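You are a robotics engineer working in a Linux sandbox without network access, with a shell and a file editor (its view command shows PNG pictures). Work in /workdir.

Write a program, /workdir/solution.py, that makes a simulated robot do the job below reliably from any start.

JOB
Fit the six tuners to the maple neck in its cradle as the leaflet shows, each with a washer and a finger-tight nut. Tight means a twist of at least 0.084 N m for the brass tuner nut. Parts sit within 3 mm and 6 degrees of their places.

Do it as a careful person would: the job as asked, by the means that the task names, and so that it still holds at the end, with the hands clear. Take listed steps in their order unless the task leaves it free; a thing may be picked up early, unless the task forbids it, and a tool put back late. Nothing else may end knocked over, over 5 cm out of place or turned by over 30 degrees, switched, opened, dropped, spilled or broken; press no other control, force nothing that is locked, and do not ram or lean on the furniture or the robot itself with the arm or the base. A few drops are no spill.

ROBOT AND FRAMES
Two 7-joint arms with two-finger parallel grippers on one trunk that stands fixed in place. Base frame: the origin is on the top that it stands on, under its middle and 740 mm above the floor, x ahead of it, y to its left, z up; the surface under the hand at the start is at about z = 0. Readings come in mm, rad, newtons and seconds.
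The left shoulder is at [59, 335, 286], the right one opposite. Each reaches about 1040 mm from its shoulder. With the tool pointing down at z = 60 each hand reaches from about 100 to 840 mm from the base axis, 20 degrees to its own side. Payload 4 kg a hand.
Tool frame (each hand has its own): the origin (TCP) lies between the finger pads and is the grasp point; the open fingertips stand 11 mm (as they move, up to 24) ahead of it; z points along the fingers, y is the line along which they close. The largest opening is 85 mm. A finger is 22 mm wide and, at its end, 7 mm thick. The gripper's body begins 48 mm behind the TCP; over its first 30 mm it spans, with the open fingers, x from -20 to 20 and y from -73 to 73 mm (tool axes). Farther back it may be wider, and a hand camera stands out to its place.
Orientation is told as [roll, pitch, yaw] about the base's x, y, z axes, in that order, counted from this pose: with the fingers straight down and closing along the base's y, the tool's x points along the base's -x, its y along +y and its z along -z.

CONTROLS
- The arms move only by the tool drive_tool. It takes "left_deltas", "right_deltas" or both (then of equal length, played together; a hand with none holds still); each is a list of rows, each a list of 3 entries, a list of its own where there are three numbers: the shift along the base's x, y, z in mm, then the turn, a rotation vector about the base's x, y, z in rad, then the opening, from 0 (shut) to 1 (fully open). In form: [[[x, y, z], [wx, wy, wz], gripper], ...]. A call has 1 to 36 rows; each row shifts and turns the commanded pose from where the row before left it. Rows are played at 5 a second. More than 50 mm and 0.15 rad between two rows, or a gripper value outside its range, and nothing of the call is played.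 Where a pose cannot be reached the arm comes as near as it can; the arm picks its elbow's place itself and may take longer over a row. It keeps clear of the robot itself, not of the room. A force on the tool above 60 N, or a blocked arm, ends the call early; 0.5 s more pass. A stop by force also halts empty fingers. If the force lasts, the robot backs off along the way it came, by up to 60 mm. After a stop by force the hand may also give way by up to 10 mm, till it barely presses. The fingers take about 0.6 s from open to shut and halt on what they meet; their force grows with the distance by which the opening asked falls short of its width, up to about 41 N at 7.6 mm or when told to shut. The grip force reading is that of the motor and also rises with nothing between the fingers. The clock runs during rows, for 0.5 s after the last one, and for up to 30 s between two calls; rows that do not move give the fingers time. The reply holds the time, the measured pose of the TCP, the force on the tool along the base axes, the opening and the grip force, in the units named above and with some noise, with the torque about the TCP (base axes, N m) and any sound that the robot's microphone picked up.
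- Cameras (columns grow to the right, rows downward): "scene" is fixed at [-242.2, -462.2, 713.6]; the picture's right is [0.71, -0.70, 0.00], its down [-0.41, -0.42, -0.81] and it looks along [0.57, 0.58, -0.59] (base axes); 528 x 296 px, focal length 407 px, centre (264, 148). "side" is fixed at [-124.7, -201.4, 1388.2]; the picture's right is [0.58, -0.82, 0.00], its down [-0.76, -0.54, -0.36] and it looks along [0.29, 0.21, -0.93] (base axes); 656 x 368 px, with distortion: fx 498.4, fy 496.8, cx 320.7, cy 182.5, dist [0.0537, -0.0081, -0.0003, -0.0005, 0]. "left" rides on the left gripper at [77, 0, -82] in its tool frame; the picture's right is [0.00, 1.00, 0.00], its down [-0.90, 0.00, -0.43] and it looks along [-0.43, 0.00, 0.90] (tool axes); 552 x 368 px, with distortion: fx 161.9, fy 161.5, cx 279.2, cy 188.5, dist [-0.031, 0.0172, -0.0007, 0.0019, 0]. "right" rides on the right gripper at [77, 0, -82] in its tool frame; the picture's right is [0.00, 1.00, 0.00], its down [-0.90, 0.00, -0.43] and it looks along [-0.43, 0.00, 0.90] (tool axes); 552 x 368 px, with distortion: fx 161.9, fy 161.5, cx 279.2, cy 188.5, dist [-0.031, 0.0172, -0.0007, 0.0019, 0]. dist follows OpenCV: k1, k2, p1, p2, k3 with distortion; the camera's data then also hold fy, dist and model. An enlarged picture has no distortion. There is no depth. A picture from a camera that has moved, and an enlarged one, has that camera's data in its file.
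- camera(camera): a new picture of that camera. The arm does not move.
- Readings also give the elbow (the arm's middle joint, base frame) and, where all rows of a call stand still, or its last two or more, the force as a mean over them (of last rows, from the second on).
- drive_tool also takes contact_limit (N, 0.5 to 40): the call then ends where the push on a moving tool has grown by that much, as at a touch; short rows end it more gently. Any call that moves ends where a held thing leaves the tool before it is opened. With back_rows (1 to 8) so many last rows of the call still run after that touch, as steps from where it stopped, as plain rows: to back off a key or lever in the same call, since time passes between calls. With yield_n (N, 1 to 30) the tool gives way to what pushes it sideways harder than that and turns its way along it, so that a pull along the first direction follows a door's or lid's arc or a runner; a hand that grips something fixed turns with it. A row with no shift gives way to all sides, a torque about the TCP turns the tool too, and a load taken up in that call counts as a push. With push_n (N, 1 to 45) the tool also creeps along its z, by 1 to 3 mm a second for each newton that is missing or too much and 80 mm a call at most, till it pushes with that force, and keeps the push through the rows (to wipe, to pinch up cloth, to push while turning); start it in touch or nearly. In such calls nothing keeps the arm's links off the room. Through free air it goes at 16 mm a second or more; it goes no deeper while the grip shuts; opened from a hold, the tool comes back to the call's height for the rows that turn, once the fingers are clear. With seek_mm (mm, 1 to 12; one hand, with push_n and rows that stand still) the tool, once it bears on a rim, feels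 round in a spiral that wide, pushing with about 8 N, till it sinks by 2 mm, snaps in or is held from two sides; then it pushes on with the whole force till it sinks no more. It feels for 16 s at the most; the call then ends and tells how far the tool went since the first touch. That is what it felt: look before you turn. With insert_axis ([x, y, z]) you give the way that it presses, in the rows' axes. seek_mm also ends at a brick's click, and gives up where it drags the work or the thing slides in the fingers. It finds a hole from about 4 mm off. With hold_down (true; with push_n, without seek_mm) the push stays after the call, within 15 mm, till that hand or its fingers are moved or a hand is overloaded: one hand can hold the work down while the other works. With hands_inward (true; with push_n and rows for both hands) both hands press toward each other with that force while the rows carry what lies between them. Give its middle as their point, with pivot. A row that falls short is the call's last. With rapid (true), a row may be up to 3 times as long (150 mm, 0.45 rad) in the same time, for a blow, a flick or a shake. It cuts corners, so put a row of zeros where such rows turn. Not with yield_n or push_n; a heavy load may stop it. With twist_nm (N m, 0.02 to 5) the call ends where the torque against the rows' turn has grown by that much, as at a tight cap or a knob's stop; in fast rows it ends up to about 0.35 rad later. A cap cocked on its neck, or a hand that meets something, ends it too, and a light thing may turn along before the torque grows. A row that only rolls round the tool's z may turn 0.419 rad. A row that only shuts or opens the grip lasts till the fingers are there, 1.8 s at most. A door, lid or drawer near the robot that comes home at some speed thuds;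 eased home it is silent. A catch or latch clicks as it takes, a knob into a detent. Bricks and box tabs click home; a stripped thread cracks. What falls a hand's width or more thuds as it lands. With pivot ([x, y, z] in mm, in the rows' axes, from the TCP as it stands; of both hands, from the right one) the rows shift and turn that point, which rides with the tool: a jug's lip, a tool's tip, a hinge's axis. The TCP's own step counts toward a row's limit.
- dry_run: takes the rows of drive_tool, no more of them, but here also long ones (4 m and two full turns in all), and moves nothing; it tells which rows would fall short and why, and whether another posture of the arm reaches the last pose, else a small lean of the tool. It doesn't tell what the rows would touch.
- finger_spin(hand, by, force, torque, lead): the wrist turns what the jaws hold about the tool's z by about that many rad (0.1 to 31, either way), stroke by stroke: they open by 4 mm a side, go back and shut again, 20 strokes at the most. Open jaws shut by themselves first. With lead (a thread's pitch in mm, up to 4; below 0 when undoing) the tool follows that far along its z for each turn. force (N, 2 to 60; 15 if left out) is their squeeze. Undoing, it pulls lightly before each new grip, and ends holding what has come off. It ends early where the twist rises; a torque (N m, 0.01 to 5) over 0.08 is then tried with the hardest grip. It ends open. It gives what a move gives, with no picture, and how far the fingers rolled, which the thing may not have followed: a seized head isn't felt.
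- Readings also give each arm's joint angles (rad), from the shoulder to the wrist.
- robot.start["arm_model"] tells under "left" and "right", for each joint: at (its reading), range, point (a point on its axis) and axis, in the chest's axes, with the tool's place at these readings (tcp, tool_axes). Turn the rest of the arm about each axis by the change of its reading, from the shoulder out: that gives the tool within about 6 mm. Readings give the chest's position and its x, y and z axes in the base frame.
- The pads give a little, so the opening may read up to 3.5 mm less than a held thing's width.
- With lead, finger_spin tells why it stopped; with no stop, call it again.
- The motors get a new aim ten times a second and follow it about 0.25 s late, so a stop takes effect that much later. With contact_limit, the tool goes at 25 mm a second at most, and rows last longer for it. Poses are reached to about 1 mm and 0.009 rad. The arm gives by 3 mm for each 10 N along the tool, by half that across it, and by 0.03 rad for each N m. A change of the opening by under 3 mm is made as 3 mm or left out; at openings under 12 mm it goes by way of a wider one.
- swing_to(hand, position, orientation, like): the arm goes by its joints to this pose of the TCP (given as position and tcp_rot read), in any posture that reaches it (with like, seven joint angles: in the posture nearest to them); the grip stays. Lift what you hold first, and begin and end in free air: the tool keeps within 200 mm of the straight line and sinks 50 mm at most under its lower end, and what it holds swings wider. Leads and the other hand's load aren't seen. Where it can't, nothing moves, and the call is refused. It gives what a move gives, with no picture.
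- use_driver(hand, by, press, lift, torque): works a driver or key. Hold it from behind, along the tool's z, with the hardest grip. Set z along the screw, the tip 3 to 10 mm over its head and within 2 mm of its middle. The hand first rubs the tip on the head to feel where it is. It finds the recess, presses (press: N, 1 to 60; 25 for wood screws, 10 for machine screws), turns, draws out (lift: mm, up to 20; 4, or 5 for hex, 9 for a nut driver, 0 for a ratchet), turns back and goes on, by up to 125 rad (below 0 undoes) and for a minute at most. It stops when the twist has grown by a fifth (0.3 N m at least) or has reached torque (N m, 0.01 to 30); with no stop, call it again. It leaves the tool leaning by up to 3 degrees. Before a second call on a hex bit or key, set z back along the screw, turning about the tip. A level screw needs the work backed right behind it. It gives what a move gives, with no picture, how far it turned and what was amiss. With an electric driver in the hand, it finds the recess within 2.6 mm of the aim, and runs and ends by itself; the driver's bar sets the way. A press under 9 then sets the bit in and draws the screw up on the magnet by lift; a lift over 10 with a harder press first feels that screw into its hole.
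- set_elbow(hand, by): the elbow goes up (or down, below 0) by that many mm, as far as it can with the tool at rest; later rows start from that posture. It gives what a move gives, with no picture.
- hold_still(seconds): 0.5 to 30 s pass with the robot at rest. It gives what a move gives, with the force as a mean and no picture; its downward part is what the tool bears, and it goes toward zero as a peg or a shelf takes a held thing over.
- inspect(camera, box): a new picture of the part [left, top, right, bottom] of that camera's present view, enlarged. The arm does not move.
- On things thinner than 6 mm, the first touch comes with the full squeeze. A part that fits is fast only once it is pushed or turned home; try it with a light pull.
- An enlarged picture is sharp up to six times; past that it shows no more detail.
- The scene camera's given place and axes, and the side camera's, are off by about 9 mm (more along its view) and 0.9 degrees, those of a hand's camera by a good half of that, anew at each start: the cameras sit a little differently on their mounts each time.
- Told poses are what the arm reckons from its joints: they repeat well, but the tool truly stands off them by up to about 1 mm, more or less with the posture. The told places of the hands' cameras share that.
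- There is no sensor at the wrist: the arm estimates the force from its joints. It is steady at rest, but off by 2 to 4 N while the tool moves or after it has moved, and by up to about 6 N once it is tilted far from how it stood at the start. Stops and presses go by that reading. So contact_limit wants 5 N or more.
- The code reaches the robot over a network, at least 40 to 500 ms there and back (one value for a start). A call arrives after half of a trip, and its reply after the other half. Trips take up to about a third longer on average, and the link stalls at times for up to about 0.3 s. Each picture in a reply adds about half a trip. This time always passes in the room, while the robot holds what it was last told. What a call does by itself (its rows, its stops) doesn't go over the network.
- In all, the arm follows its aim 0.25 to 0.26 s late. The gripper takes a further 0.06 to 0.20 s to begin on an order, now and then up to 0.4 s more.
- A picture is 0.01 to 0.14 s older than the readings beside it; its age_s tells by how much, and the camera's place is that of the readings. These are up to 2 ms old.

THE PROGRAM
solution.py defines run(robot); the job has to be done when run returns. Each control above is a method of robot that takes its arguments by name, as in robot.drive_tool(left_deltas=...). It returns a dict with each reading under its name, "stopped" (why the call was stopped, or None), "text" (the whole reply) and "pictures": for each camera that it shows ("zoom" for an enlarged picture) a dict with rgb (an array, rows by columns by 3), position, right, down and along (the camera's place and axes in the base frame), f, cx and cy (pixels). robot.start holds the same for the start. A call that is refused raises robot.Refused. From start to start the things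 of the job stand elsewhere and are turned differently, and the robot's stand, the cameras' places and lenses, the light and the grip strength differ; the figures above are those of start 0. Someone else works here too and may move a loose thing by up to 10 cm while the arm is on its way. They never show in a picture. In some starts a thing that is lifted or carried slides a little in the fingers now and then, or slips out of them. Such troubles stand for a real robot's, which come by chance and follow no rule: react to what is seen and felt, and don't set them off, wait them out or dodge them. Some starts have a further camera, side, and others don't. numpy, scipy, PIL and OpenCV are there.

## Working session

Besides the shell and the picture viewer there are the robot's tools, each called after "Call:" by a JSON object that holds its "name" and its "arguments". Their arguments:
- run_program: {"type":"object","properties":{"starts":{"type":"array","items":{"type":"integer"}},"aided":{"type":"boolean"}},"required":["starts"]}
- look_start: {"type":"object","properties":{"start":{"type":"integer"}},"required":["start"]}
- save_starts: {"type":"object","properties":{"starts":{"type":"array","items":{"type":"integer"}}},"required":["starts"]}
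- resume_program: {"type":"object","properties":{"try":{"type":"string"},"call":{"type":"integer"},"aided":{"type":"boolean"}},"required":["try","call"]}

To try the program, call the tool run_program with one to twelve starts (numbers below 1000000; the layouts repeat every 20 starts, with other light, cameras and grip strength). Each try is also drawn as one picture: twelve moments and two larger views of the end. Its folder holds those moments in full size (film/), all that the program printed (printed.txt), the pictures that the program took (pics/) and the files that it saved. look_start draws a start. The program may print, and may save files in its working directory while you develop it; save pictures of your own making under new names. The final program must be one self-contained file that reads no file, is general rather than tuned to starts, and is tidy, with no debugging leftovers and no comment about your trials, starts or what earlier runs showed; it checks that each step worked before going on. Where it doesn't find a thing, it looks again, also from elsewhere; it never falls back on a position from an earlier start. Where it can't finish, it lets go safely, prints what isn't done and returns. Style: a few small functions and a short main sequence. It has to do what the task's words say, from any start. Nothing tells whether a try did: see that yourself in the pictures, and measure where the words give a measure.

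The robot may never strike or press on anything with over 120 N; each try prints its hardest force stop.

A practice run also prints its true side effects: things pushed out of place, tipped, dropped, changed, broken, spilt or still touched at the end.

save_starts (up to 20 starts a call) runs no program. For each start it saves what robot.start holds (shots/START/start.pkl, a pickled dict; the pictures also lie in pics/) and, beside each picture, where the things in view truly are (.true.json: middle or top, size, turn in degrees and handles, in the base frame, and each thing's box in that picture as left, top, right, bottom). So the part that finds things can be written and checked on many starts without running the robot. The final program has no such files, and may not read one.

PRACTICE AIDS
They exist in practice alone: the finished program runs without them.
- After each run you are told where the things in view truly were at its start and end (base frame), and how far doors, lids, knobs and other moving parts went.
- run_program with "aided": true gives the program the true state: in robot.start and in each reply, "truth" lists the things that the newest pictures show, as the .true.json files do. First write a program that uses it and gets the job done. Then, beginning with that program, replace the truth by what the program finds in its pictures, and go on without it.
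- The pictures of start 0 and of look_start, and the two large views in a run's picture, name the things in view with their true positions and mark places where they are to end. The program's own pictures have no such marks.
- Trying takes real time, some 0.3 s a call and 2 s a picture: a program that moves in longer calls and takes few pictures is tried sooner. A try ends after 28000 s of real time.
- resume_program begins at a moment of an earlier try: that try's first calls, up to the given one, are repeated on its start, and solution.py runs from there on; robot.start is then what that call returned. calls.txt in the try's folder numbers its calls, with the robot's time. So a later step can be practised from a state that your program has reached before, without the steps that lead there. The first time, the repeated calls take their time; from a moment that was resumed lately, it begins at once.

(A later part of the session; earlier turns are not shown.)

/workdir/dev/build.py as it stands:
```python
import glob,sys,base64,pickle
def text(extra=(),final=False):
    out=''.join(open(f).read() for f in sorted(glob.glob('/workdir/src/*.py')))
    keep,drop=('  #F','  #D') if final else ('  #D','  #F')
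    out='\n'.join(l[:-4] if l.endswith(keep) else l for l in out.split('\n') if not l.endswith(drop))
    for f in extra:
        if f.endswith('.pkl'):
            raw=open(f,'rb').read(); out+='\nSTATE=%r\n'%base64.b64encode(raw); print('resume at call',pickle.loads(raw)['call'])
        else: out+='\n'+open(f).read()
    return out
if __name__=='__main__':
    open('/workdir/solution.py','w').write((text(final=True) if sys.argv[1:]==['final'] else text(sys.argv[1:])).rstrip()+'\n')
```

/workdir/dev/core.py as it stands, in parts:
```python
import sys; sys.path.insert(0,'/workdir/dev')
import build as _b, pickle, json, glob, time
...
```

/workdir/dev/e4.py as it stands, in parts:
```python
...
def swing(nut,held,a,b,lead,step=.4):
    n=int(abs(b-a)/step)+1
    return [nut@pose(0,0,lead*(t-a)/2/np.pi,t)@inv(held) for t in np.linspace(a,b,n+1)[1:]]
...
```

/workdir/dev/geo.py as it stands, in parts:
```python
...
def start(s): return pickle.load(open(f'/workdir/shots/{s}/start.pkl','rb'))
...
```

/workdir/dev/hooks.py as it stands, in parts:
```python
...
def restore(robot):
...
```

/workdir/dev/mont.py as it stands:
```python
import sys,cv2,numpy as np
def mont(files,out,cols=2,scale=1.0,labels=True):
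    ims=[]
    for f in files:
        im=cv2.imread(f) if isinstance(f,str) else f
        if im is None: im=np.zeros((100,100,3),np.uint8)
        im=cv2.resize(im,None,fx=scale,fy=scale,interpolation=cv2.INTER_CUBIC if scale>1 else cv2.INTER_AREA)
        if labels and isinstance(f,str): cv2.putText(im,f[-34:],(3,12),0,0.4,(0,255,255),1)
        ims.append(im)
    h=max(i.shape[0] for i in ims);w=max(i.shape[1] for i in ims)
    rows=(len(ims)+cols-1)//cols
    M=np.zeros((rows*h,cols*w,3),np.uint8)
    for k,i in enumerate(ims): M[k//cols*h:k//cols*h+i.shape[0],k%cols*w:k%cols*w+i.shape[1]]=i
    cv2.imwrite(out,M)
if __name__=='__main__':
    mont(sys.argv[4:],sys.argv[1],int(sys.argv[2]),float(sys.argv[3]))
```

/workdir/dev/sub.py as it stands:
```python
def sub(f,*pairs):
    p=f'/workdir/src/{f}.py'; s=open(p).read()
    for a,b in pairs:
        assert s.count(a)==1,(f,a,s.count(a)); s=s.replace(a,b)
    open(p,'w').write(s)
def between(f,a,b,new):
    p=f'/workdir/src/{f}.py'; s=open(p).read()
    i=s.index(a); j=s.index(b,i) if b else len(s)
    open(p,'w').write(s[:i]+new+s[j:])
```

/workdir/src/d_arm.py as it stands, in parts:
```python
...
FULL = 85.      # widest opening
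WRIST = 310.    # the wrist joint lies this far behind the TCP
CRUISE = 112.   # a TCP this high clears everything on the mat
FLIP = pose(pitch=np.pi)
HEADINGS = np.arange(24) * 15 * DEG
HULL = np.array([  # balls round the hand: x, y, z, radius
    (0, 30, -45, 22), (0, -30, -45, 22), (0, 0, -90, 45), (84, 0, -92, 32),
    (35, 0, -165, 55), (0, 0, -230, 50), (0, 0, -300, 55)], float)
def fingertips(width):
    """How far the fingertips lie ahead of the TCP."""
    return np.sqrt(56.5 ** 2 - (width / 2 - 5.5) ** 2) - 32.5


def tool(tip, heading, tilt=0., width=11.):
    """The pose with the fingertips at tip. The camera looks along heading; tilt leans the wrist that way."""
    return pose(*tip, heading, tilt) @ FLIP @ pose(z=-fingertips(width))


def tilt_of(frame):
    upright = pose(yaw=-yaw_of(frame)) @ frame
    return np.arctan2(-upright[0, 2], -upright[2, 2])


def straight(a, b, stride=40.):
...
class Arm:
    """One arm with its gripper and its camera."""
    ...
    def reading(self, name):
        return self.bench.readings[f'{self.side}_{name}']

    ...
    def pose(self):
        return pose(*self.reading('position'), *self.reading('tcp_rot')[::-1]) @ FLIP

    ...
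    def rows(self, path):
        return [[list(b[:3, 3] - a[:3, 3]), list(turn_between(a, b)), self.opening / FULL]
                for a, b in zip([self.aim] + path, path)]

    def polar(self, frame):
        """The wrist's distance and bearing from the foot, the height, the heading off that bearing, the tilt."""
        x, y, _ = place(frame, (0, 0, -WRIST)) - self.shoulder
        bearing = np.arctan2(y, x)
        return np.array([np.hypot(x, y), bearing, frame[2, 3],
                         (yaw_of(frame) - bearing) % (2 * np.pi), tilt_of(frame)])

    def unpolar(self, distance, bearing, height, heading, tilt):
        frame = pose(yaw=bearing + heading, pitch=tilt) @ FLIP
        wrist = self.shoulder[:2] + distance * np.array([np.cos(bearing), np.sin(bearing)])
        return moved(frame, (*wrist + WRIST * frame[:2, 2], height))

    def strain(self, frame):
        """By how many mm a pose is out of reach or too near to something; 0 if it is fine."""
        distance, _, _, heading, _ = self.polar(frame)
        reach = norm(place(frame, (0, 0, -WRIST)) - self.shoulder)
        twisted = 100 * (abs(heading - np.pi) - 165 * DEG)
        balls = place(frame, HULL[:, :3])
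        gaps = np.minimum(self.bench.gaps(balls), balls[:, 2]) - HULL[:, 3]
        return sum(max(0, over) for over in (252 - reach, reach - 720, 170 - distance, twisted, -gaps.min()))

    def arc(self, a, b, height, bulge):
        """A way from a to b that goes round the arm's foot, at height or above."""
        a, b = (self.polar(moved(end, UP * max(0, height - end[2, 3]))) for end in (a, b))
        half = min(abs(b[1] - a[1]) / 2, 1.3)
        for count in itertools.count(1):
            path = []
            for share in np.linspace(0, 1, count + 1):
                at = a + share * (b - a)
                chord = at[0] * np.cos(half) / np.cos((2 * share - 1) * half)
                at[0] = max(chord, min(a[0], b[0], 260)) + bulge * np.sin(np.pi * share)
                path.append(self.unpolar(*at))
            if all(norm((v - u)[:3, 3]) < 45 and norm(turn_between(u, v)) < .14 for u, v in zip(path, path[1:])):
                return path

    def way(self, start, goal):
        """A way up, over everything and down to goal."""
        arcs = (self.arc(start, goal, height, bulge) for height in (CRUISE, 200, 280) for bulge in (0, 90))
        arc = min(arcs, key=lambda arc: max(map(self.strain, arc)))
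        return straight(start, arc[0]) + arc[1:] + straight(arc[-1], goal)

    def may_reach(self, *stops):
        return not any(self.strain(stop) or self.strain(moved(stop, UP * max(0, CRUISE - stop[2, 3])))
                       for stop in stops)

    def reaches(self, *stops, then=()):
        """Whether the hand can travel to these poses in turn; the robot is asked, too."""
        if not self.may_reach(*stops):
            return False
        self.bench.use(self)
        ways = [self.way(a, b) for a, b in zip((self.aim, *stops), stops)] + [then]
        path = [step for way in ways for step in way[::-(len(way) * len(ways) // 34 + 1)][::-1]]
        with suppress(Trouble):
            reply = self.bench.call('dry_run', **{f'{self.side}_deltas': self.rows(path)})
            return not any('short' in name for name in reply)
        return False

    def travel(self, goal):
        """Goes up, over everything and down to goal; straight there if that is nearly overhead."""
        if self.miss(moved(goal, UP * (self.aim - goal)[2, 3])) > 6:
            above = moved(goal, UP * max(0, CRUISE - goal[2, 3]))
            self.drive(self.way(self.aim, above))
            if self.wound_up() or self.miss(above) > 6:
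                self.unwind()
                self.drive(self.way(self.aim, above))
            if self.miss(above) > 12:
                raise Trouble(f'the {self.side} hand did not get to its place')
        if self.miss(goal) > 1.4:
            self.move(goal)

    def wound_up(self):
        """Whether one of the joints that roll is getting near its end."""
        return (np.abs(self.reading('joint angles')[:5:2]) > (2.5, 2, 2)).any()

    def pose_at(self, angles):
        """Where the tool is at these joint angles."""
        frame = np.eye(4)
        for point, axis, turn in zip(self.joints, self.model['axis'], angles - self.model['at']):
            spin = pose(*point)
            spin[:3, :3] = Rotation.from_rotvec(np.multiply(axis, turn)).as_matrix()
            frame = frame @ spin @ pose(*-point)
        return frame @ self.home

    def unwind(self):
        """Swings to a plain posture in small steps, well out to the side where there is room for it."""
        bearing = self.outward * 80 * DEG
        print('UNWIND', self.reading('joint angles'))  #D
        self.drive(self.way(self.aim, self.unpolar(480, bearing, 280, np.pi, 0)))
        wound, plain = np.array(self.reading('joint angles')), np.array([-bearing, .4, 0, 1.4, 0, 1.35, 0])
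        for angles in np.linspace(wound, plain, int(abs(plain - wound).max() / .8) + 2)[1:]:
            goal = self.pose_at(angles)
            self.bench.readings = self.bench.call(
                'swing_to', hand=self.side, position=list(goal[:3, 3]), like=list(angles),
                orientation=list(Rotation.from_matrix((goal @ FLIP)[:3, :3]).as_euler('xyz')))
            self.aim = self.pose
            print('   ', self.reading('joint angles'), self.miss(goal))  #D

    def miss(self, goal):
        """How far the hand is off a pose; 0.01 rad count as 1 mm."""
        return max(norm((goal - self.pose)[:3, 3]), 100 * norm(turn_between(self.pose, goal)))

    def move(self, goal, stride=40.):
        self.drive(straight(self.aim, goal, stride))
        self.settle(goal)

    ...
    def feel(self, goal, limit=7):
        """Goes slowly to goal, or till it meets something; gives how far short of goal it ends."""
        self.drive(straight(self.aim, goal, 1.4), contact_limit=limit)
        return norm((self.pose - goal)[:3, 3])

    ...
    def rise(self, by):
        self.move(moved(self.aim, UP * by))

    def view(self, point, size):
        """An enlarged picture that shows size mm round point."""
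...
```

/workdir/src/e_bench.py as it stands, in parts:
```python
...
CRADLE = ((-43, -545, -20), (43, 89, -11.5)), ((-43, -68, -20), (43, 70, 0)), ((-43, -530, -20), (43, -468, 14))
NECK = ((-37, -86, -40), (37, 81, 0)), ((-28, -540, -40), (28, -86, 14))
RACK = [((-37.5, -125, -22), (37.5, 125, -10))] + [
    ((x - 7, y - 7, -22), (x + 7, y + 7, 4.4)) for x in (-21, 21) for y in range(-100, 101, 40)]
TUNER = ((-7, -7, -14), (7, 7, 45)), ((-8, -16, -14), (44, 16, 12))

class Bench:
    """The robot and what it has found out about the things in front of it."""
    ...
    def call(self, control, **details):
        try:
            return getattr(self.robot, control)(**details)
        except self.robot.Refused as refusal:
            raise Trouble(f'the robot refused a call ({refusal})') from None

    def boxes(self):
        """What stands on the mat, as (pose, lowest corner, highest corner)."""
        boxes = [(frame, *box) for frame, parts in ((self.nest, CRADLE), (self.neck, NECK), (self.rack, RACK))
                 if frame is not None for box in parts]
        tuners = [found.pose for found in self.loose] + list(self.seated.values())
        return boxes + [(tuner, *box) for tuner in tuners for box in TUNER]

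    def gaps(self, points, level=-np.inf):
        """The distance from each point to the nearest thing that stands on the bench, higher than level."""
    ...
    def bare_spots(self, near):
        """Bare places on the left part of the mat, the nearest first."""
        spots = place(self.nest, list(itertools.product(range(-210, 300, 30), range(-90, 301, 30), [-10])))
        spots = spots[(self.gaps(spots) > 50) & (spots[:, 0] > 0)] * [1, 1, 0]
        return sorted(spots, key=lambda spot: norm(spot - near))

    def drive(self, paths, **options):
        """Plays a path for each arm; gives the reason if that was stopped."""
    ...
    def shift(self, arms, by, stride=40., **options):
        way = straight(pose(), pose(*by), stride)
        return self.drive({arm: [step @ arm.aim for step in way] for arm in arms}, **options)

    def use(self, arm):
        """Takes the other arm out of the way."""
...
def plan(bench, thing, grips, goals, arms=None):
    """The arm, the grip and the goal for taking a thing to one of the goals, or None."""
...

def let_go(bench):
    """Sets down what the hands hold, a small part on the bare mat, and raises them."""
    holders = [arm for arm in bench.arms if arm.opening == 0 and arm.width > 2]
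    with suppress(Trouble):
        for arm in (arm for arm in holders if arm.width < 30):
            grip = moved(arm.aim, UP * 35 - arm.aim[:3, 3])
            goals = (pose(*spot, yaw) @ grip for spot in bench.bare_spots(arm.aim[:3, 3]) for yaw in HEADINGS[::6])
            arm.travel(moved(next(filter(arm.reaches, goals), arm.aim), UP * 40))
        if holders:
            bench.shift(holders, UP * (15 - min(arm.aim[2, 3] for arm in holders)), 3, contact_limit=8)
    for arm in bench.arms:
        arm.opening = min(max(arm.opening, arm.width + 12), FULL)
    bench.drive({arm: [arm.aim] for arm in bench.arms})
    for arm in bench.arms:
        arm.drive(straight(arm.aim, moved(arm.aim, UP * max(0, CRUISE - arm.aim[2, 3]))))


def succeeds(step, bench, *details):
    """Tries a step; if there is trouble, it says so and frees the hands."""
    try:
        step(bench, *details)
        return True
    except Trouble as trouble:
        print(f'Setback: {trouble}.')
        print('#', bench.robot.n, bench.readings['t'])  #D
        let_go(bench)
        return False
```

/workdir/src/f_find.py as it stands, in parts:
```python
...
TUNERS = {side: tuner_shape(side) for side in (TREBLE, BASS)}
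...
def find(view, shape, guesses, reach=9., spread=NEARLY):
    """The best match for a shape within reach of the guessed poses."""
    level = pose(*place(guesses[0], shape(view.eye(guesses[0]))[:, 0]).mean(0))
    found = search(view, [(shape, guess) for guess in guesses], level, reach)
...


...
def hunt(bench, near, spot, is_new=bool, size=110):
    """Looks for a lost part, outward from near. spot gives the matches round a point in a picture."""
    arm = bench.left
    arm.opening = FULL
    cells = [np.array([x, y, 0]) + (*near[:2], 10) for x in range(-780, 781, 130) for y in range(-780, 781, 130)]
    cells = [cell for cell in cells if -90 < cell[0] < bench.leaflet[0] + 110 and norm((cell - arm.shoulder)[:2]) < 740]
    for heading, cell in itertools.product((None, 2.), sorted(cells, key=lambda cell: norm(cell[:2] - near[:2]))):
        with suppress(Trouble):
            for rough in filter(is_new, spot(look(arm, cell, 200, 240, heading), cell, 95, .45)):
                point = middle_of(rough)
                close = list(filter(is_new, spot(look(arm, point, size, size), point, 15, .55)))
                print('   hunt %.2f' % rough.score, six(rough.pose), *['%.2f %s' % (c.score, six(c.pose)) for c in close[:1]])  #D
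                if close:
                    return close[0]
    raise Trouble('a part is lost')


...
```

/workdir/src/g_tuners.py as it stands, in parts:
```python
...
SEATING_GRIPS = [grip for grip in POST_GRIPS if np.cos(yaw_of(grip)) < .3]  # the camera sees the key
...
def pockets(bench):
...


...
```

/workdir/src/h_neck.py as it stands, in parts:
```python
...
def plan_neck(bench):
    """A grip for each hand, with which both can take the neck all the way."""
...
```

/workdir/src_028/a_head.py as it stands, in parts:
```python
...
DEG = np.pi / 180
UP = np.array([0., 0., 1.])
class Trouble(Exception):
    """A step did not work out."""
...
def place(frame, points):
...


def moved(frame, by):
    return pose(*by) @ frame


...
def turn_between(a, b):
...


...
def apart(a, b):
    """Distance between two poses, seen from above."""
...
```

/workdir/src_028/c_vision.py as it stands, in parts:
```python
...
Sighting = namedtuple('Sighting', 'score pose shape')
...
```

```bash
cd /workdir; for f in t17 t18 t19 t20 t21; do echo "== $f"; head -c 700 dev/$f.py; done
```

```text
== t17
from core import *
import collections
def rim(eye): return silhouette(WASHER,eye,1.8)
def nutrim(eye): return np.concatenate([silhouette(NUT, eye, 2.5), line(*NUT[:7])])
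R=collections.defaultdict(list)
for s in (1,2,4,5,7,17,6):
    run=f'028_start{s}'; V=views(run); done={'washer_shape':set(),'nut_shape':set()}
    for v in V:
        names=[f[3] for f in v.fits]
        if len(names)>2 and names[0]=='posts_shape':
            neck=v.fits[0][1]; kind=names[1]; foot=v.fits[1][4]
            hole=min(HOLES,key=lambda h:apart(foot_of(neck,h),foot))
            if s!=6: done[kind].add(hole)
            for h in HOLES:
                f=foot_of(neck,h); px=v.pixels(f,ring(0,0,0,9)[:,0])
        == t18
from core import *
class R: start=pickle.load(open('/workdir/shots/0/start.pkl','rb')); Refused=Exception
b=Bench(R); a=b.left
for q,p in(([1.096,-0.665,2.098,1.515,0.578,1.306,-0.463],[143.0,802.8,230.6]),([-0.792,0.609,1.009,1.531,2.611,-1.293,-2.679],[144.3,801.1,229.4]),([-0.604,0.476,-0.508,2.416,2.943,-0.773,-0.531],[195.8,262.7,111.8])):
    q=np.array(q); print(six(a.pose_at(q)@FLIP),p)
    plain=np.array([-80*DEG,.4,0,1.4,0,1.35,0])
    if p[1]>700:
      for x in np.linspace(q,plain,int(abs(plain-q).max()/.8)+2)[1:]: print('    ',six(a.pose_at(x)@FLIP))
== t19
from core import *
out=[]
for r in (0,1,2,3,4,5,6,7,9,16,17):
    V=[v for v in views(f'028_start{r}') if v.n<60 and v.camera[2,3]>300]
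    # top-down map of the edge region
    xs=np.arange(-300,120,2.); ys=np.arange(1150,300,-2.)
    P=np.stack(np.meshgrid(xs,ys,0.),-1)[:,:,0]
    best=np.full(P.shape[:2],1e9); im=np.zeros(P.shape[:2]+(3,),'u1')
    for v in V:
        px=v.pixels(np.eye(4),P); d=norm(P[...,:2]-v.camera[:2,3],axis=2); ok=v.shows(px)&(d<best)
        im[ok]=np.clip(np.exp(v.colours(px))-20,0,255)[ok]; best[ok]=d[ok]
    im=np.ascontiguousarray(im[...,::-1]); cv2.line(im,(80,0),(80,20),(0,0,255)); cv2.line(im,(80,400),(80,425),(0,0,255)); cv2.putText(im,str(r),(3,14),0,.5,(0== t20
from core import *
out=[]
def box(im,v,F,lo,hi,col,s):
    c=np.array(list(itertools.product(*zip(lo,hi))),float); px=(v.pixels(F,c)+.5)*s
    for i,j in itertools.combinations(range(8),2):
        if (c[i]!=c[j]).sum()==1: cv2.line(im,tuple(px[i].astype(int)),tuple(px[j].astype(int)),col,1,cv2.LINE_AA)
for r in (17,5):
    st=pickle.load(open(f'/workdir/runs/028_start{r}/state_fit_washers.pkl','rb')); c0=pickle.load(open(f'/workdir/runs/028_start{r}/state_fit_neck.pkl','rb'))['call']
    V=[v for v in views(f'028_start{r}') if v.n>c0][:2]
    for v in V:
        s=1.25; im=draw(v,[],s,str(v.n))
        box(im,v,st['rack'],(-31,-116,-21.6),(31,116,-9.6),(0,0,255),s); box(im,v,st['nest'],(-44== t21
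from core import *
D=[]
for r in (17,5,1,2,4,7):
    st=pickle.load(open(f'/workdir/runs/028_start{r}/state_fit_washers.pkl','rb')); c0=pickle.load(open(f'/workdir/runs/028_start{r}/state_fit_neck.pkl','rb'))['call']
    A=views(f'028_start{r}')
    for v in [v for v in A if v.n>c0][:2]+[v for v in A if v.n<50 and v.camera[2,3]>300]:
        R=find(v,rack_shape,[st['rack']],9,ON_MAT); N=find(v,nest_shape,[st['nest']],9,ON_MAT)
        D.append((r,v,R,N))
    print(r,'rack in nest',six(inv(st['nest'])@st['rack']))
def sc(sel,mk):
    t=0
    for r,v,R,N in D:
        S=R if sel=='R' else N
        if S.score<.55: continue
        t+=nearby_edges(v,v.pixels(S.pose,mk),.6)[2].mean()
    return 
```

```bash
cd /workdir; cp -r src src_034; cat > /tmp/p1.py <<'EOF'
import sys; sys.path.insert(0,'/workdir/dev')
from sub import *
sub('d_arm',
("WRIST = 310.    # the wrist joint lies this far behind the TCP\n",
 "WRIST = 310.    # the wrist joint lies this far behind the TCP\nUPPER_ARM, FOREARM = 421., 315.\n"))
between('d_arm',"    def strain(self, frame):","    def may_reach(",'''    def strain(self, frame):
        """By how many mm a pose is out of reach or too near to something; 0 if it is fine."""
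        distance, bearing, _, heading, _ = self.polar(frame)
        height = place(frame, (0, 0, -WRIST))[2] - self.shoulder[2]
        reach = np.hypot(distance, height)
        folded = np.clip((reach ** 2 + FOREARM ** 2 - UPPER_ARM ** 2) / (2 * reach * FOREARM), -1, 1)
        forearm = pose(yaw=bearing, pitch=np.arccos(folded) - np.arctan2(height, distance))
        _, sideways, upward = frame[:3, 2] @ forearm[:3, :3]
        bent_back = 100 * (upward + .1 - .4 * abs(sideways))  # there the wrist would flip over
        twisted = 100 * (abs(heading - np.pi) - 165 * DEG)
        balls = place(frame, HULL[:, :3])
        gap = min(np.minimum(self.bench.gaps(balls), balls[:, 2]) - HULL[:, 3])
        return sum(max(0, over) for over in (252 - reach, reach - 720, 170 - distance, bent_back, twisted, -gap))

    def arc(self, a, b, bulge):
        """The steps from a to b, both given as polar, that go round the arm's foot."""
        half = min(abs(b[1] - a[1]) / 2, 1.3)
        for count in itertools.count(1):
            path = []
            for share in np.linspace(0, 1, count + 1):
                at = a + share * (b - a)
                chord = at[0] * np.cos(half) / np.cos((2 * share - 1) * half)
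                at[0] = max(chord, min(a[0], b[0], 260)) + bulge * np.sin(np.pi * share)
                path.append(self.unpolar(*at))
            if all(norm((v - u)[:3, 3]) < 45 and norm(turn_between(u, v)) < .14 for u, v in zip(path, path[1:])):
                return path[1:]

    def way(self, start, goal):
        """A way up, over everything and down to goal. If need be, the hand goes upright in between."""
        ways = []
        for height, upright, bulge in itertools.product((CRUISE, 160, 220, 280), (False, True), (0, 90)):
            a, b = (self.polar(moved(end, UP * max(0, height - end[2, 3]))) for end in (start, goal))
            if not upright:
                over = self.arc(a, b, bulge)
            elif height > CRUISE:
                first, last = np.r_[a[:4], 0], np.r_[b[:4], 0]
                over = self.arc(a, first, 0) + self.arc(first, last, bulge) + self.arc(last, b, 0)
            ways.append((sum(map(self.strain, over)), straight(start, self.unpolar(*a)) + over + straight(over[-1], goal)))
            if ways[-1][0] == 0:
                break
        return min(ways, key=lambda way: way[0])[1]

''')
EOF
python3 /tmp/p1.py; sed -n '/def way/,/def may_reach/p' src/d_arm.py | head -5; python3 - <<'EOF'
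import pickle,numpy as np
s=pickle.load(open('/workdir/shots/0/start.pkl','rb'))
m=s['arm_model']['left']; print(np.round(m['range'],2).tolist()); print(np.round(m['point']).tolist())
EOF
```

```text
    def way(self, start, goal):
        """A way up, over everything and down to goal. If need be, the hand goes upright in between."""
        ways = []
        for height, upright, bulge in itertools.product((CRUISE, 160, 220, 280), (False, True), (0, 90)):
            a, b = (self.polar(moved(end, UP * max(0, height - end[2, 3]))) for end in (start, goal))
[[-3.05, 3.05], [-2.2, 2.2], [-3.05, 3.05], [0.03, 2.53], [-3.05, 3.05], [-2.04, 2.04], [-3.05, 3.05]]
[[60.0, 330.0, -128.0], [59.0, 335.0, 0.0], [110.0, 354.0, 203.0], [159.0, 361.0, 408.0], [327.0, 253.0, 346.0], [414.0, 201.0, 314.0], [413.0, 201.0, 147.0]]
```

```bash
cd /workdir; cat > /tmp/p2.py <<'EOF'
import sys; sys.path.insert(0,'/workdir/dev')
from sub import *
between('d_arm',"    def way(self, start, goal):","    def may_reach(",'''    def way(self, start, goal):
        """A way up, over everything and down to goal. If need be, the hand goes upright in between."""
        ways = []
        for height, bulge in itertools.product((CRUISE, 160, 220, 280), (0, 90)):
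            a, b = (self.polar(moved(end, UP * max(0, height - end[2, 3]))) for end in (start, goal))
            over = self.arc(a, b, bulge)
            if height > CRUISE and abs(a[4]) + abs(b[4]) > .1:
                first, last = np.r_[a[:4], 0], np.r_[b[:4], 0]
                upright = self.arc(a, first, 0) + self.arc(first, last, bulge) + self.arc(last, b, 0)
                over = min(over, upright, key=self.strain_along)
            ways.append((self.strain_along(over), straight(start, self.unpolar(*a)) + over + straight(over[-1], goal)))
            if ways[-1][0] == 0:
                break
        return min(ways, key=lambda way: way[0])[1]

    def strain_along(self, path):
        return sum(map(self.strain, path))

''')
between('d_arm',"    def reaches(","    def travel(",'''    def reaches(self, *stops, then=()):
        """Whether the hand can travel to these poses in turn; the robot is asked, too."""
        if not self.may_reach(*stops):
            return False
        self.bench.use(self)
        while not self.rehearse([self.way(a, b) for a, b in zip((self.aim, *stops), stops)] + [then]):
            if not self.wound_up(.5):
                return False
            self.unwind()
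        return True

    def rehearse(self, ways):
        path = [step for way in ways for step in way[::-(len(way) * len(ways) // 34 + 1)][::-1]]
        with suppress(Trouble):
            reply = self.bench.call('dry_run', **{f'{self.side}_deltas': self.rows(path)})
            return not any('short' in name for name in reply)
        return False

''')
between('d_arm',"    def wound_up(","    def pose_at(",'''    def wound_up(self, limit=2.):
        """Whether the shoulder is near its end, or the upper arm or forearm is rolled past limit."""
        return (np.abs(self.reading('joint angles')[:5:2]) > (2.5, limit, limit)).any()

''')
between('d_arm',"    def unwind(","    def miss(",'''    def swing(self, angles):
        goal = self.pose_at(angles)
        self.bench.readings = self.bench.call(
            'swing_to', hand=self.side, position=list(goal[:3, 3]), like=list(angles),
            orientation=list(Rotation.from_matrix((goal @ FLIP)[:3, :3]).as_euler('xyz')))
        self.aim = self.pose
        print('   ', self.reading('joint angles'), self.miss(goal))  #D

    def unwind(self):
        """Swings to a plain posture in small steps, well out to the side where there is room for it."""
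        bearing = self.outward * 80 * DEG
        plain = np.array([-bearing, .4, 0, 1.4, 0, 1.35, 0])
        for stride in (.5, .4, .3):
            print('UNWIND', self.reading('joint angles'))  #D
            self.drive(self.way(self.aim, self.unpolar(480, bearing, 280, np.pi, 0)))
            wound = np.array(self.reading('joint angles'))
            for angles in np.linspace(wound, plain, int(abs(plain - wound).max() / stride) + 2)[1:]:
                with suppress(Trouble):
                    self.swing(angles)
            if not self.wound_up(.5):
                return
        raise Trouble(f'the {self.side} arm cannot be unwound')

''')
sub('e_bench',
("TUNER = ((-7, -7, -14)","NEXT_BENCH = ((-900, 440, -20), (900, 1500, 150)), ((240, 440, -20), (900, 1500, 480))  # as seen from the nest\nTUNER = ((-7, -7, -14)"),
("""        boxes = [(frame, *box) for frame, parts in ((self.nest, CRADLE), (self.neck, NECK), (self.rack, RACK))
                 if frame is not None for box in parts]
        tuners = [found.pose for found in self.loose] + list(self.seated.values())
        return boxes + [(tuner, *box) for tuner in tuners for box in TUNER]
""","""        things = [(tuner, TUNER) for tuner in [found.pose for found in self.loose] + list(self.seated.values())]
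        if self.nest is not None:
            things += [(self.nest, CRADLE), (self.neck, NECK), (self.rack, RACK), (pose(*self.nest[:3, 3]), NEXT_BENCH)]
        return [(frame, *box) for frame, parts in things for box in parts]
"""))
between('e_bench',"def let_go(","def succeeds(",'''def clear_away(arm):
    """Takes a held part to just over a bare place on the mat."""
    grip = moved(arm.aim, UP * 75 - arm.aim[:3, 3])
    goals = (pose(*spot, yaw) @ grip for spot in arm.bench.bare_spots(arm.aim[:3, 3]) for yaw in HEADINGS[::6])
    for goal in itertools.islice(filter(arm.may_reach, goals), 4):
        with suppress(Trouble):
            return arm.travel(goal)


def let_go(bench):
    """Sets down what the hands hold, a small part on the bare mat, and raises them."""
    holders = [arm for arm in bench.arms if arm.opening == 0 and arm.width > 2]
    for arm in holders:
        if arm.width < 30:
            clear_away(arm)
    with suppress(Trouble):
        if holders:
            bench.shift(holders, UP * (15 - min(arm.aim[2, 3] for arm in holders)), 3, contact_limit=8)
    for arm in bench.arms:
        arm.opening = min(max(arm.opening, arm.width + 12), FULL)
    bench.drive({arm: [arm.aim] for arm in bench.arms})
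    for arm in bench.arms:
        arm.drive(straight(arm.aim, moved(arm.aim, UP * max(0, CRUISE - arm.aim[2, 3]))))


''')
sub('f_find',
("""    cells = [cell for cell in cells if -90 < cell[0] < bench.leaflet[0] + 110 and norm((cell - arm.shoulder)[:2]) < 740]
""","""    cells = [cell for cell in cells if -90 < cell[0] < bench.leaflet[0] + 110 and cell[1] < bench.nest[1, 3] + 420
             and norm((cell - arm.shoulder)[:2]) < 740]
"""))
EOF
python3 /tmp/p2.py; cat > dev/t22.py <<'EOF'
from core import *
# offline planning check on saved layouts
class R: start=pickle.load(open('/workdir/shots/0/start.pkl','rb')); Refused=Exception
Arm.rehearse=lambda self,ways: (WAYS.append(ways) or True)
Bench.use=lambda self,arm: arm
for f in sorted(glob.glob('/workdir/runs/028_start*/state_get_ready.pkl')+glob.glob('/workdir/runs/034_start*/state_get_ready.pkl')):
    st=pickle.load(open(f,'rb')); b=Bench(R); b.nest,b.neck,b.rack,b.leaflet=st['nest'],st['neck'],st['rack'],st['leaflet']
    b.loose=[Sighting(s,p,TUNERS[d]) for s,p,d in st['loose']]
    for a in b.arms: a.aim=a.unpolar(330,a.outward*65*DEG,230,np.pi,0)
    out=[]; t=time.time()
    for k in range(6):
        b.loose.sort(key=lambda t:apart(t.pose,b.nest)); tu=b.loose.pop(0); WAYS=[]
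        free={k:p for k,p in pockets(b).items() if tu.shape is TUNERS[k[0]] and k not in b.seated}
        c=plan(b,tu.pose,SEATING_GRIPS,free.values())
        if c:
            a,g,p=c; b.seated.update({k:p for k in free if free[k] is p}); w=WAYS[-1][1]
            out.append('%s%d/%d/%d/%d'%(a.side[0],round(tilt_of(g)/DEG),len(w),max(x[2,3] for x in w),max(map(a.strain,[x for x in w if x[2,3]>100]))))
        else: out.append('NONE'); b.seated[list(free)[0]]=list(free.values())[0]
    try: g=plan_neck(b); n=[round(tilt_of(x)/DEG) for x in g]
    except Trouble: n='NO'
    print(f.split('/')[3],*out,n,'%.1fs'%(time.time()-t))
EOF
cd dev; python3 t22.py 2>&1 | cut -c1-200
```

```text
028_start0 r0/10/112/0 l33/55/160/0 l-15/15/112/0 l-15/12/112/0 l27/12/112/0 l27/49/160/0 [20, 0] 2.0s
028_start1 l0/16/112/0 l0/29/112/0 l0/19/112/0 l0/11/112/0 l0/14/112/0 l9/32/112/0 [0, 0] 0.4s
028_start16 l0/43/112/0 l0/23/112/0 l0/31/112/0 l0/36/112/0 l0/12/112/0 l9/20/112/0 [0, 0] 0.6s
028_start17 l0/7/112/0 l0/7/112/0 l0/23/112/0 l0/29/112/0 l0/28/112/0 l9/15/112/0 [0, 0] 0.5s
028_start2 l0/31/112/0 l0/8/112/0 l0/35/112/0 l9/10/112/0 l15/18/112/0 l-9/13/112/0 [-5, 0] 0.5s
028_start3 l9/10/112/0 r-9/12/112/0 l-9/23/112/0 l9/14/112/0 l15/37/112/0 l-9/27/112/0 [10, 0] 1.2s
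028_start4 l0/19/112/0 l0/10/112/0 l0/9/112/0 l0/13/112/0 l0/10/112/0 l0/18/112/0 [0, 0] 0.4s
028_start5 r-9/18/112/0 l-9/7/112/0 l9/38/112/0 l9/17/112/0 l-9/15/112/0 l15/19/112/0 [10, 0] 1.1s
028_start6 l-9/25/112/0 l15/27/112/0 l21/12/112/0 l-9/10/112/0 l15/55/112/0 l-9/13/112/0 [20, 0] 1.2s
028_start7 r0/39/280/0 l9/29/112/0 l21/39/112/0 l-9/16/112/0 l-9/17/112/0 l15/16/112/0 [10, 0] 1.4s
028_start9 r0/48/280/0 l-21/26/112/0 l27/11/112/0 l-15/10/112/0 l27/33/160/0 l-15/13/112/0 [20, 0] 2.2s
034_start0 r0/10/112/0 l33/55/160/0 l-15/15/112/0 l-15/12/112/0 l27/13/112/0 l27/49/160/0 [20, 0] 2.0s
034_start10 l0/16/112/0 l15/34/112/0 l0/9/112/0 l0/30/112/0 l9/37/112/0 l0/12/112/0 [0, 0] 0.5s
034_start11 l0/14/112/0 r-9/35/112/0 l9/43/112/0 l15/16/112/0 l27/48/160/0 l33/48/160/0 [10, 12] 1.6s
034_start12 r0/14/112/0 l-21/21/112/0 l-21/25/112/0 l27/12/112/0 l-15/23/112/0 l33/53/160/0 [20, 0] 1.6s
034_start13 l0/17/112/0 l0/8/112/0 l9/20/112/0 l0/24/112/0 l0/22/112/0 l0/35/112/0 [0, 0] 0.5s
034_start14 l0/13/112/0 l-9/8/112/0 l0/29/112/0 l-21/9/112/0 l0/29/112/0 l0/22/112/0 [0, 0] 0.5s
034_start15 l15/37/112/0 r-9/9/112/0 l-9/17/112/0 l15/23/112/0 l-15/19/112/0 l15/27/112/0 [20, 0] 2.0s
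034_start16 l0/43/112/0 l0/23/112/0 l0/31/112/0 l0/36/112/0 l0/12/112/0 l9/20/112/0 [0, 0] 0.6s
034_start18 l0/28/112/0 l0/22/112/0 l0/28/112/0 l0/33/112/0 l0/11/112/0 l0/32/112/0 [0, 0] 0.6s
034_start3 l9/10/112/0 r-9/12/112/0 l-9/23/112/0 l15/14/112/0 l15/37/112/0 l-9/27/112/0 [10, 0] 1.2s
034_start8 r0/49/220/0 r0/15/160/0 l27/10/112/0 l-15/18/112/0 l-15/25/112/0 l-15/17/112/0 [20, 0] 2.3s
034_start9 r0/48/280/0 l-21/26/112/0 l27/11/112/0 l-15/10/112/0 l27/33/160/0 l-15/13/112/0 [20, 0] 2.2s
```

```bash
cd /workdir; ls runs | tr '\n' ' ' | cut -c1-1500; echo; grep -l "flat" dev/e*.py; cat dev/e8.py | cut -c1-240 | head -40; python3 -c "
import pickle
st=pickle.load(open('runs/024_start2/state_flat.pkl','rb')); print(st.keys(), st['call'], st['arms'][0].keys()); print(st['nest'][:3,3], st['rack'][:3,3], st['neck'][:3,3])"; for r in 029 030 031 032 033; do echo "== $r"; cat runs/${r}_*/log.txt | grep -v '^#' | cut -c1-150 | head -14; done
```

```text
002_start0 003_start0 004_start0 005_start1 005_start11 005_start17 005_start18 005_start3 005_start4 005_start5 005_start7 006_start17 007_start0 007_start17 008_start17 009_start0 009_start16 010_start0 010_start17 011_start0 011_start17 012_start0 012_start17 013_start17 013_start2 013_start3 014_start3 015_start3 016_start3 017_start3 018_start3 019_start3 020_start2 021_start2 022_start2 023_start2 024_start2 025_start1 025_start4 025_start5 025_start7 026_start2 027_start7 028_start0 028_start1 028_start16 028_start17 028_start2 028_start3 028_start4 028_start5 028_start6 028_start7 028_start8 028_start9 029_start6 030_start6 031_start6 032_start6 033_start6 034_start0 034_start10 034_start11 034_start12 034_start13 034_start14 034_start15 034_start16 034_start18 034_start3 034_start8 034_start9 

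dev/e6.py
def main(robot):
    b=restore(robot); arm=b.left
    kind=WASHERS; spot=pose(300,640,1.6)
    for tilt,opening,off in((0,15.4,0),(0,14.8,0),(25,15.2,8),(25,0,8),(42,15.2,7),(42,0,7),(57,15.2,4),(57,0,4)):
        t=tilt*DEG
        for h in (np.pi,2.4,1.6,-2.4,-1.6,.8):
            g=pose(yaw=h)@tool((-off,0,-1.6+11*np.sin(t)),0,t,16)
            if arm.reaches(spot@g): break
        else: print('no',tilt); continue
        arm.opening=24; arm.travel(moved(spot@g,UP*22))
        s=find(arm.view(spot[:3,3],70),kind.shape,[spot],12,ON_MAT); spot=pose(*s.pose[:2,3],1.6)
        arm.move(moved(spot@g,UP*5)); arm.feel(moved(spot@g,UP*-8),5)
        z=lambda: round((arm.pose-spot@g)[2,3],1)
        z0=z(); f0=arm.reading('force')[2]
        arm.drive([moved(arm.aim,UP*-1.)]); z1=z(); arm.grip(opening)
        w=arm.width,arm.reading('finger_force'),f0,arm.reading('force')[2],z()
        arm.view(spot[:3,3],50)
        arm.aim=arm.pose; held=inv(arm.pose)@spot
        r=arm.drive(straight(arm.aim,moved(arm.aim,UP*20),5))
        v=arm.view(place(spot,(0,0,15)),70)
        s2=find(v,kind.shape,[arm.pose@held],6,FREELY); s3=find(v,kind.shape,[spot],8,ON_MAT)
        print(tilt,opening,h,'see %.2f z %.1f %.1f'%(s.score,z0,z1),*w,'lifted',arm.width,bool(r),'held %.2f mat %.2f'%(s2.score,s3.score))
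        if s2.score>s3.score: arm.move(moved(arm.aim,UP*-18))
        arm.grip(24); arm.move(moved(arm.aim,UP*20))
dict_keys(['call', 'nest', 'neck', 'rack', 'seated', 'leaflet', 'extra', 'loose', 'arms']) 173 dict_keys(['side', 'shoulder', 'mount', 'aim', 'opening', 'outward', 'lens'])
[157.34880034 544.5600163   20.        ] [263.92092686 339.01280882  21.6       ] [156.07416055 546.08389038  39.9035087 ]
== 029
see 0.38 0.56 [ -5.75 -31.25   1.53] [([251.0, 316.0, 40.0], 0)]
  pressed [-0.58  0.17 -0.54] [-0.6, -0.9, 3.1]
  at [-0.33 -0.18 -0.54] [-0.3, -2.1, 3.8]
  at [ 1.17  0.22 -0.54] [3.0, -1.6, 4.0]
see 0.44 0.38 [-22.49 -23.83   1.53] [([234.0, 324.0, 40.0], 0)]
  pressed [-0.32  0.65 -0.54] [0.5, 1.0, 5.4]
  at [ 1.78  0.21 -0.54] [2.8, 0.1, 5.2]
see 0.45 0.35 [-28.36 -21.91   1.48] [([228.0, 326.0, 40.0], 0)]
e 8.43838250725473
  short 19.850018903830538
  width 0.0 27.4
UNWIND [1.25, 1.077, -0.288, 0.705, 0.255, 1.384, 1.703]
Traceback (most recent call last): | run | main | above | travel | unwind | call | <run_path>.Trouble: the robot refused a call (it found no way there
== 030
(45, 0, 0) every row is in reach
(10, 0, 0) every row is in reach
(0, 0, -20) every row is in reach
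(0, -45, 0) every row is in reach
(0, 0, 40) right hand would fall short: row 1 (row 1: the arm would meet the other arm; short by 40.0 mm and 0.0 rad; no clear posture reaches the las
(30, -30, 0) every row is in reach
[261.  325.9 119.4]
see 0.39 0.45 [-28.69 -21.86   1.59] [([228.0, 326.0, 40.0], 0)]
  pressed [ 0.23  0.77 -0.44] [-0.2, 0.1, 3.6]
  at [ 0.14  0.96 -0.54] [-1.2, -0.3, 5.5]
see 0.44 0.50 [ -8.46 -20.78   1.45] [([248.0, 327.0, 40.0], 0)]
  pressed [ 0.11  0.15 -0.44] [1.7, -1.1, 4.2]
  at [ -2.92 -27.84  -1.94] [1.0, -2.7, 3.2]
UNWIND [1.302, 1.422, -0.267, 0.019, 0.274, 1.691, 1.836]
== 031
see 0.34 0.54 [ -8.74 -20.73   1.68] [247.66 327.03] [([248.0, 327.0, 40.0], 0)]
  pressed [-19.36   0.97  -0.46] [-0.2, -0.2, 3.1] 6.1
  at [-15.     1.22  -0.46] [266.4 328. ] [-1.6, 0.0, 5.7]
see 0.45 0.60 [ 27.06 -20.45   1.29] [283.64 327.12] [([284.0, 327.0, 40.0], 0)]
Traceback (most recent call last): | run | main | push | move | settle | <run_path>.Trouble: the right hand did not get to its place
== 032
see 0.35 0.55 [ -8.59 -20.78   1.53] [247.87 326.98] [([248.0, 327.0, 40.0], 0)]
  pressed [-20.47   0.82  -0.46] [1.1, -1.2, 2.0] 5.7
  at [-18.16   2.02   0.14] [263.3 328.8] [-0.7, 1.2, 3.6]
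see 0.41 0.57 [ 23.91 -19.79   1.31] [280.51 327.76] [([281.0, 327.0, 40.0], 0)]
  pressed [-20.61   1.04  -0.46] [1.3, -0.7, 3.7] 5.7
  at [-17.89   1.36  -0.16] [270.5 327.9] [-0.6, 0.8, 3.9]
see 0.47 0.62 [ 31.31 -20.6    1.21] [288.14 327.04] [([288.0, 327.0, 40.0], 0)]
e 5.487718056825585
  short 0.911388393068006 [ 0.47 -0.64  0.45]
  width 0.0 26.8
see 0.40 0.63 [ 27.72 -21.86   1.33] [284.27 325.97] [([285.0, 325.0, 40.0], 0)]
  pressed [-20.67   1.13  -0.46] [0.3, -0.5, 2.5] 5.7
  at [-19.05   1.38  -0.46] [270.3 328.2] [-2.0, 0.9, 2.6]
see 0.51 0.58 [ 33.05 -20.92   1.33] [289.64 326.69] [([290.0, 326.0, 40.0], 0)]
== 033
see 0.51 0.60 [ 33.15 -20.96   1.21] [289.74 326.66] [([290.0, 326.0, 40.0], 0)]
e 3.6535325234328155
  short 6.097587684944609 [-0.6   0.44  6.05] [1.9, -0.3, 0.1]
  width 0.0 24.5 [([290.0, 327.0, 40.0], 2)]
see 0.48 0.59 [ 33.42 -21.99   1.46] [289.94 325.8 ] [([291.0, 325.0, 40.0], 0)]
  pressed [-20.04   0.3   -0.36] [1.0, 0.0, 3.4] 6.1
  at [-16.42   0.31  -0.36] [273.9 327.1] [1.1, 0.3, 3.5]
see 0.52 0.60 [ 35.19 -21.83   1.15] [291.74 325.55] [([292.0, 325.0, 40.0], 0)]
e 1.6092922649271912
  short 6.31639439189537 [-0.45  0.36  6.29] [1.0, -1.8, 1.2]
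  width 0.0 24.4 [([292.0, 326.0, 40.0], 4)]
see 0.61 0.59 [ 35.47 -27.69   1.36] [292.12 319.95] [([293.0, 320.0, 40.0], 0)]
  pressed [-20.12   2.25  13.04] [-0.6, -5.2, 25.1] 6.7
  at [-19.04   0.56  12.94] [272.4 327.2] [-6.6, -12.1, 45.3]
```

```bash
cd /workdir; cat > dev/e12.py <<'EOF'
def main(robot):
    b=restore(robot); a=b.left
    for x in b.arms: x.aim=x.pose
    W=np.array([300,640,1.6]); H=np.pi
    def see(W):
        a.opening=30; a.travel(tool(W+UP*30,H,0,30))
        s=find(a.view(W,200),washer_shape,[pose(*W)],70,np.array([3,3,0,0,0,0])); W=s.pose[:3,3]
        a.move(tool(W+UP*30,H,0,30)); s=find(a.view(W,70),washer_shape,[pose(*W)],9,np.array([3,3,0,0,0,0]))
        return s.pose[:3,3]
    def hook(W,G,pitch,roll,corner,press,moves):
        R=pose(yaw=H,pitch=pitch*DEG,roll=roll*DEG)
        g=pose(*W[:2],0)@R@pose(*-np.array(corner))@FLIP@pose(z=-fingertips(G))
        a.opening=G; a.move(moved(g,UP*25)); a.grip(G); a.move(moved(g,UP*7)); a.feel(moved(g,UP*-4),5)
        z=(a.pose-g)[2,3]; a.drive([moved(a.aim,UP*-press)]); z2=(a.pose-g)[2,3]; f=a.reading('force')[2]; p0=a.pose[:3,3]
        for m in moves: a.drive(straight(a.aim,moved(a.aim,pose(yaw=H)[:3,:3]@[*m,0]),5))
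        f2=a.reading('force'); d=a.pose[:3,3]-p0; a.rise(25)
        N=see(W+d*[1,1,0]); T=pose(yaw=-H)[:3,:3]
        print(G,pitch,roll,moves,'z %.1f %.1f F %.1f'%(z,z2,f),f2,'hand',(T@d)[:2],'washer',(T@(N-W))[:2])
        return N
    W=see(W); print(W)
    # upright press-drag
    W=hook(W,0,0,0,(0,0,0),1,[(30,0)])
    W=hook(W,0,0,0,(0,0,0),1,[(0,-30)])
    # one finger's edge in the hole
    W=hook(W,12,20,0,(9,10.3,0),1,[(50,0)])
    W=hook(W,12,20,0,(9,10.3,0),1,[(0,50)])
    W=hook(W,12,20,0,(9,10.3,0),1,[(0,-50)])
    W=hook(W,12,20,0,(9,10.3,0),1,[(-50,0)])
    # the shut fingers' corner in the hole
    W=hook(W,0,20,-20,(9.5,5,0),1,[(40,40)])
    W=hook(W,0,20,-20,(9.5,5,0),1,[(-40,-40)])
    W=hook(W,0,20,-20,(9.5,5,0),1,[(40,-40)])
    W=hook(W,0,20,-20,(9.5,5,0),1,[(-40,40)])
    W=hook(W,0,12,-12,(9.5,5,0),1,[(40,40)])
    W=hook(W,0,12,-12,(9.5,5,0),1,[(-40,-40)])
EOF
python3 dev/build.py dev/hooks.py runs/024_start2/state_flat.pkl dev/e12.py; grep -n "^OLD" dev/hooks.py | cut -c1-60; head -3 runs/024_start2/calls.txt | cut -c1-200
```

```text
resume at call 173
67:OLD={'left': {'model': {'at': [-0.23213, 0.25918, -0.7328
1 8.0 s drive_tool
2 8.9 s drive_tool
3 9.8 s drive_tool
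```

Call:
{"name": "resume_program", "arguments": {"try": "024_start2", "call": 173, "aided": true}}

```text
start 2: the program ran to its end; ended at 502 s after 151 calls; force stops 0; side effects: none; picture: runs/035_start2/film.png
truly, at the start (base frame, mm): fretted maple neck middle [371.0, 273.0, 15.0], turned -91.0 degrees; bass side tuner middle [125.0, 690.0, 22.0], turned -101.0 degrees; tuner washer middle [249.0, 440.0, 21.0], turned -93.0 degrees; bass side tuner middle [282.0, 821.0, 22.0], turned -79.0 degrees; tuner washer middle [247.0, 400.0, 21.0], turned -93.0 degrees; bass side tuner middle [272.0, 513.0, 22.0], turned 125.0 degrees; tuner washer middle [245.0, 360.0, 21.0], turned -93.0 degrees; treble side tuner middle [-38.0, 663.0, 22.0], turned -58.0 degrees; tuner washer middle [242.0, 320.0, 21.0], turned -93.0 degrees; treble side tuner middle [242.0, 673.0, 22.0], turned 22.0 degrees; tuner washer middle [240.0, 280.0, 21.0], turned -93.0 degrees; treble side tuner middle [167.0, 822.0, 22.0], turned 161.0 degrees; tuner washer middle [238.0, 240.0, 21.0], turned -93.0 degrees; brass tuner nut middle [291.0, 438.0, 23.0], turned -93.0 degrees; brass tuner nut middle [289.0, 398.0, 23.0], turned -93.0 degrees; brass tuner nut middle [287.0, 358.0, 23.0], turned -93.0 degrees
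truly, at the end (base frame, mm): fretted maple neck middle [157.0, 318.0, 40.0], turned -90.0 degrees; bass side tuner middle [196.0, 585.0, 36.0], turned -89.0 degrees; tuner washer middle [295.0, 687.0, 1.0], turned -97.0 degrees; bass side tuner middle [196.0, 501.0, 36.0], turned -90.0 degrees; tuner washer middle [247.0, 400.0, 21.0], turned -93.0 degrees; bass side tuner middle [196.0, 543.0, 36.0], turned -90.0 degrees; tuner washer middle [245.0, 360.0, 21.0], turned -93.0 degrees; treble side tuner middle [117.0, 543.0, 36.0], turned -91.0 degrees; tuner washer middle [242.0, 320.0, 21.0], turned -93.0 degrees; treble side tuner middle [117.0, 585.0, 36.0], turned -91.0 degrees; treble side tuner middle [117.0, 501.0, 36.0], turned -90.0 degrees; brass tuner nut middle [291.0, 437.0, 23.0], turned -93.0 degrees; brass tuner nut middle [289.0, 398.0, 23.0], turned -93.0 degrees; brass tuner nut middle [287.0, 358.0, 23.0], turned -93.0 degrees; ceramic bar magnet middle [202.0, -510.0, 4.0], turned -90.0 degrees; pickup base plate middle [132.0, -510.0, 21.0], turned -90.0 degrees

real 78 calls 151
```

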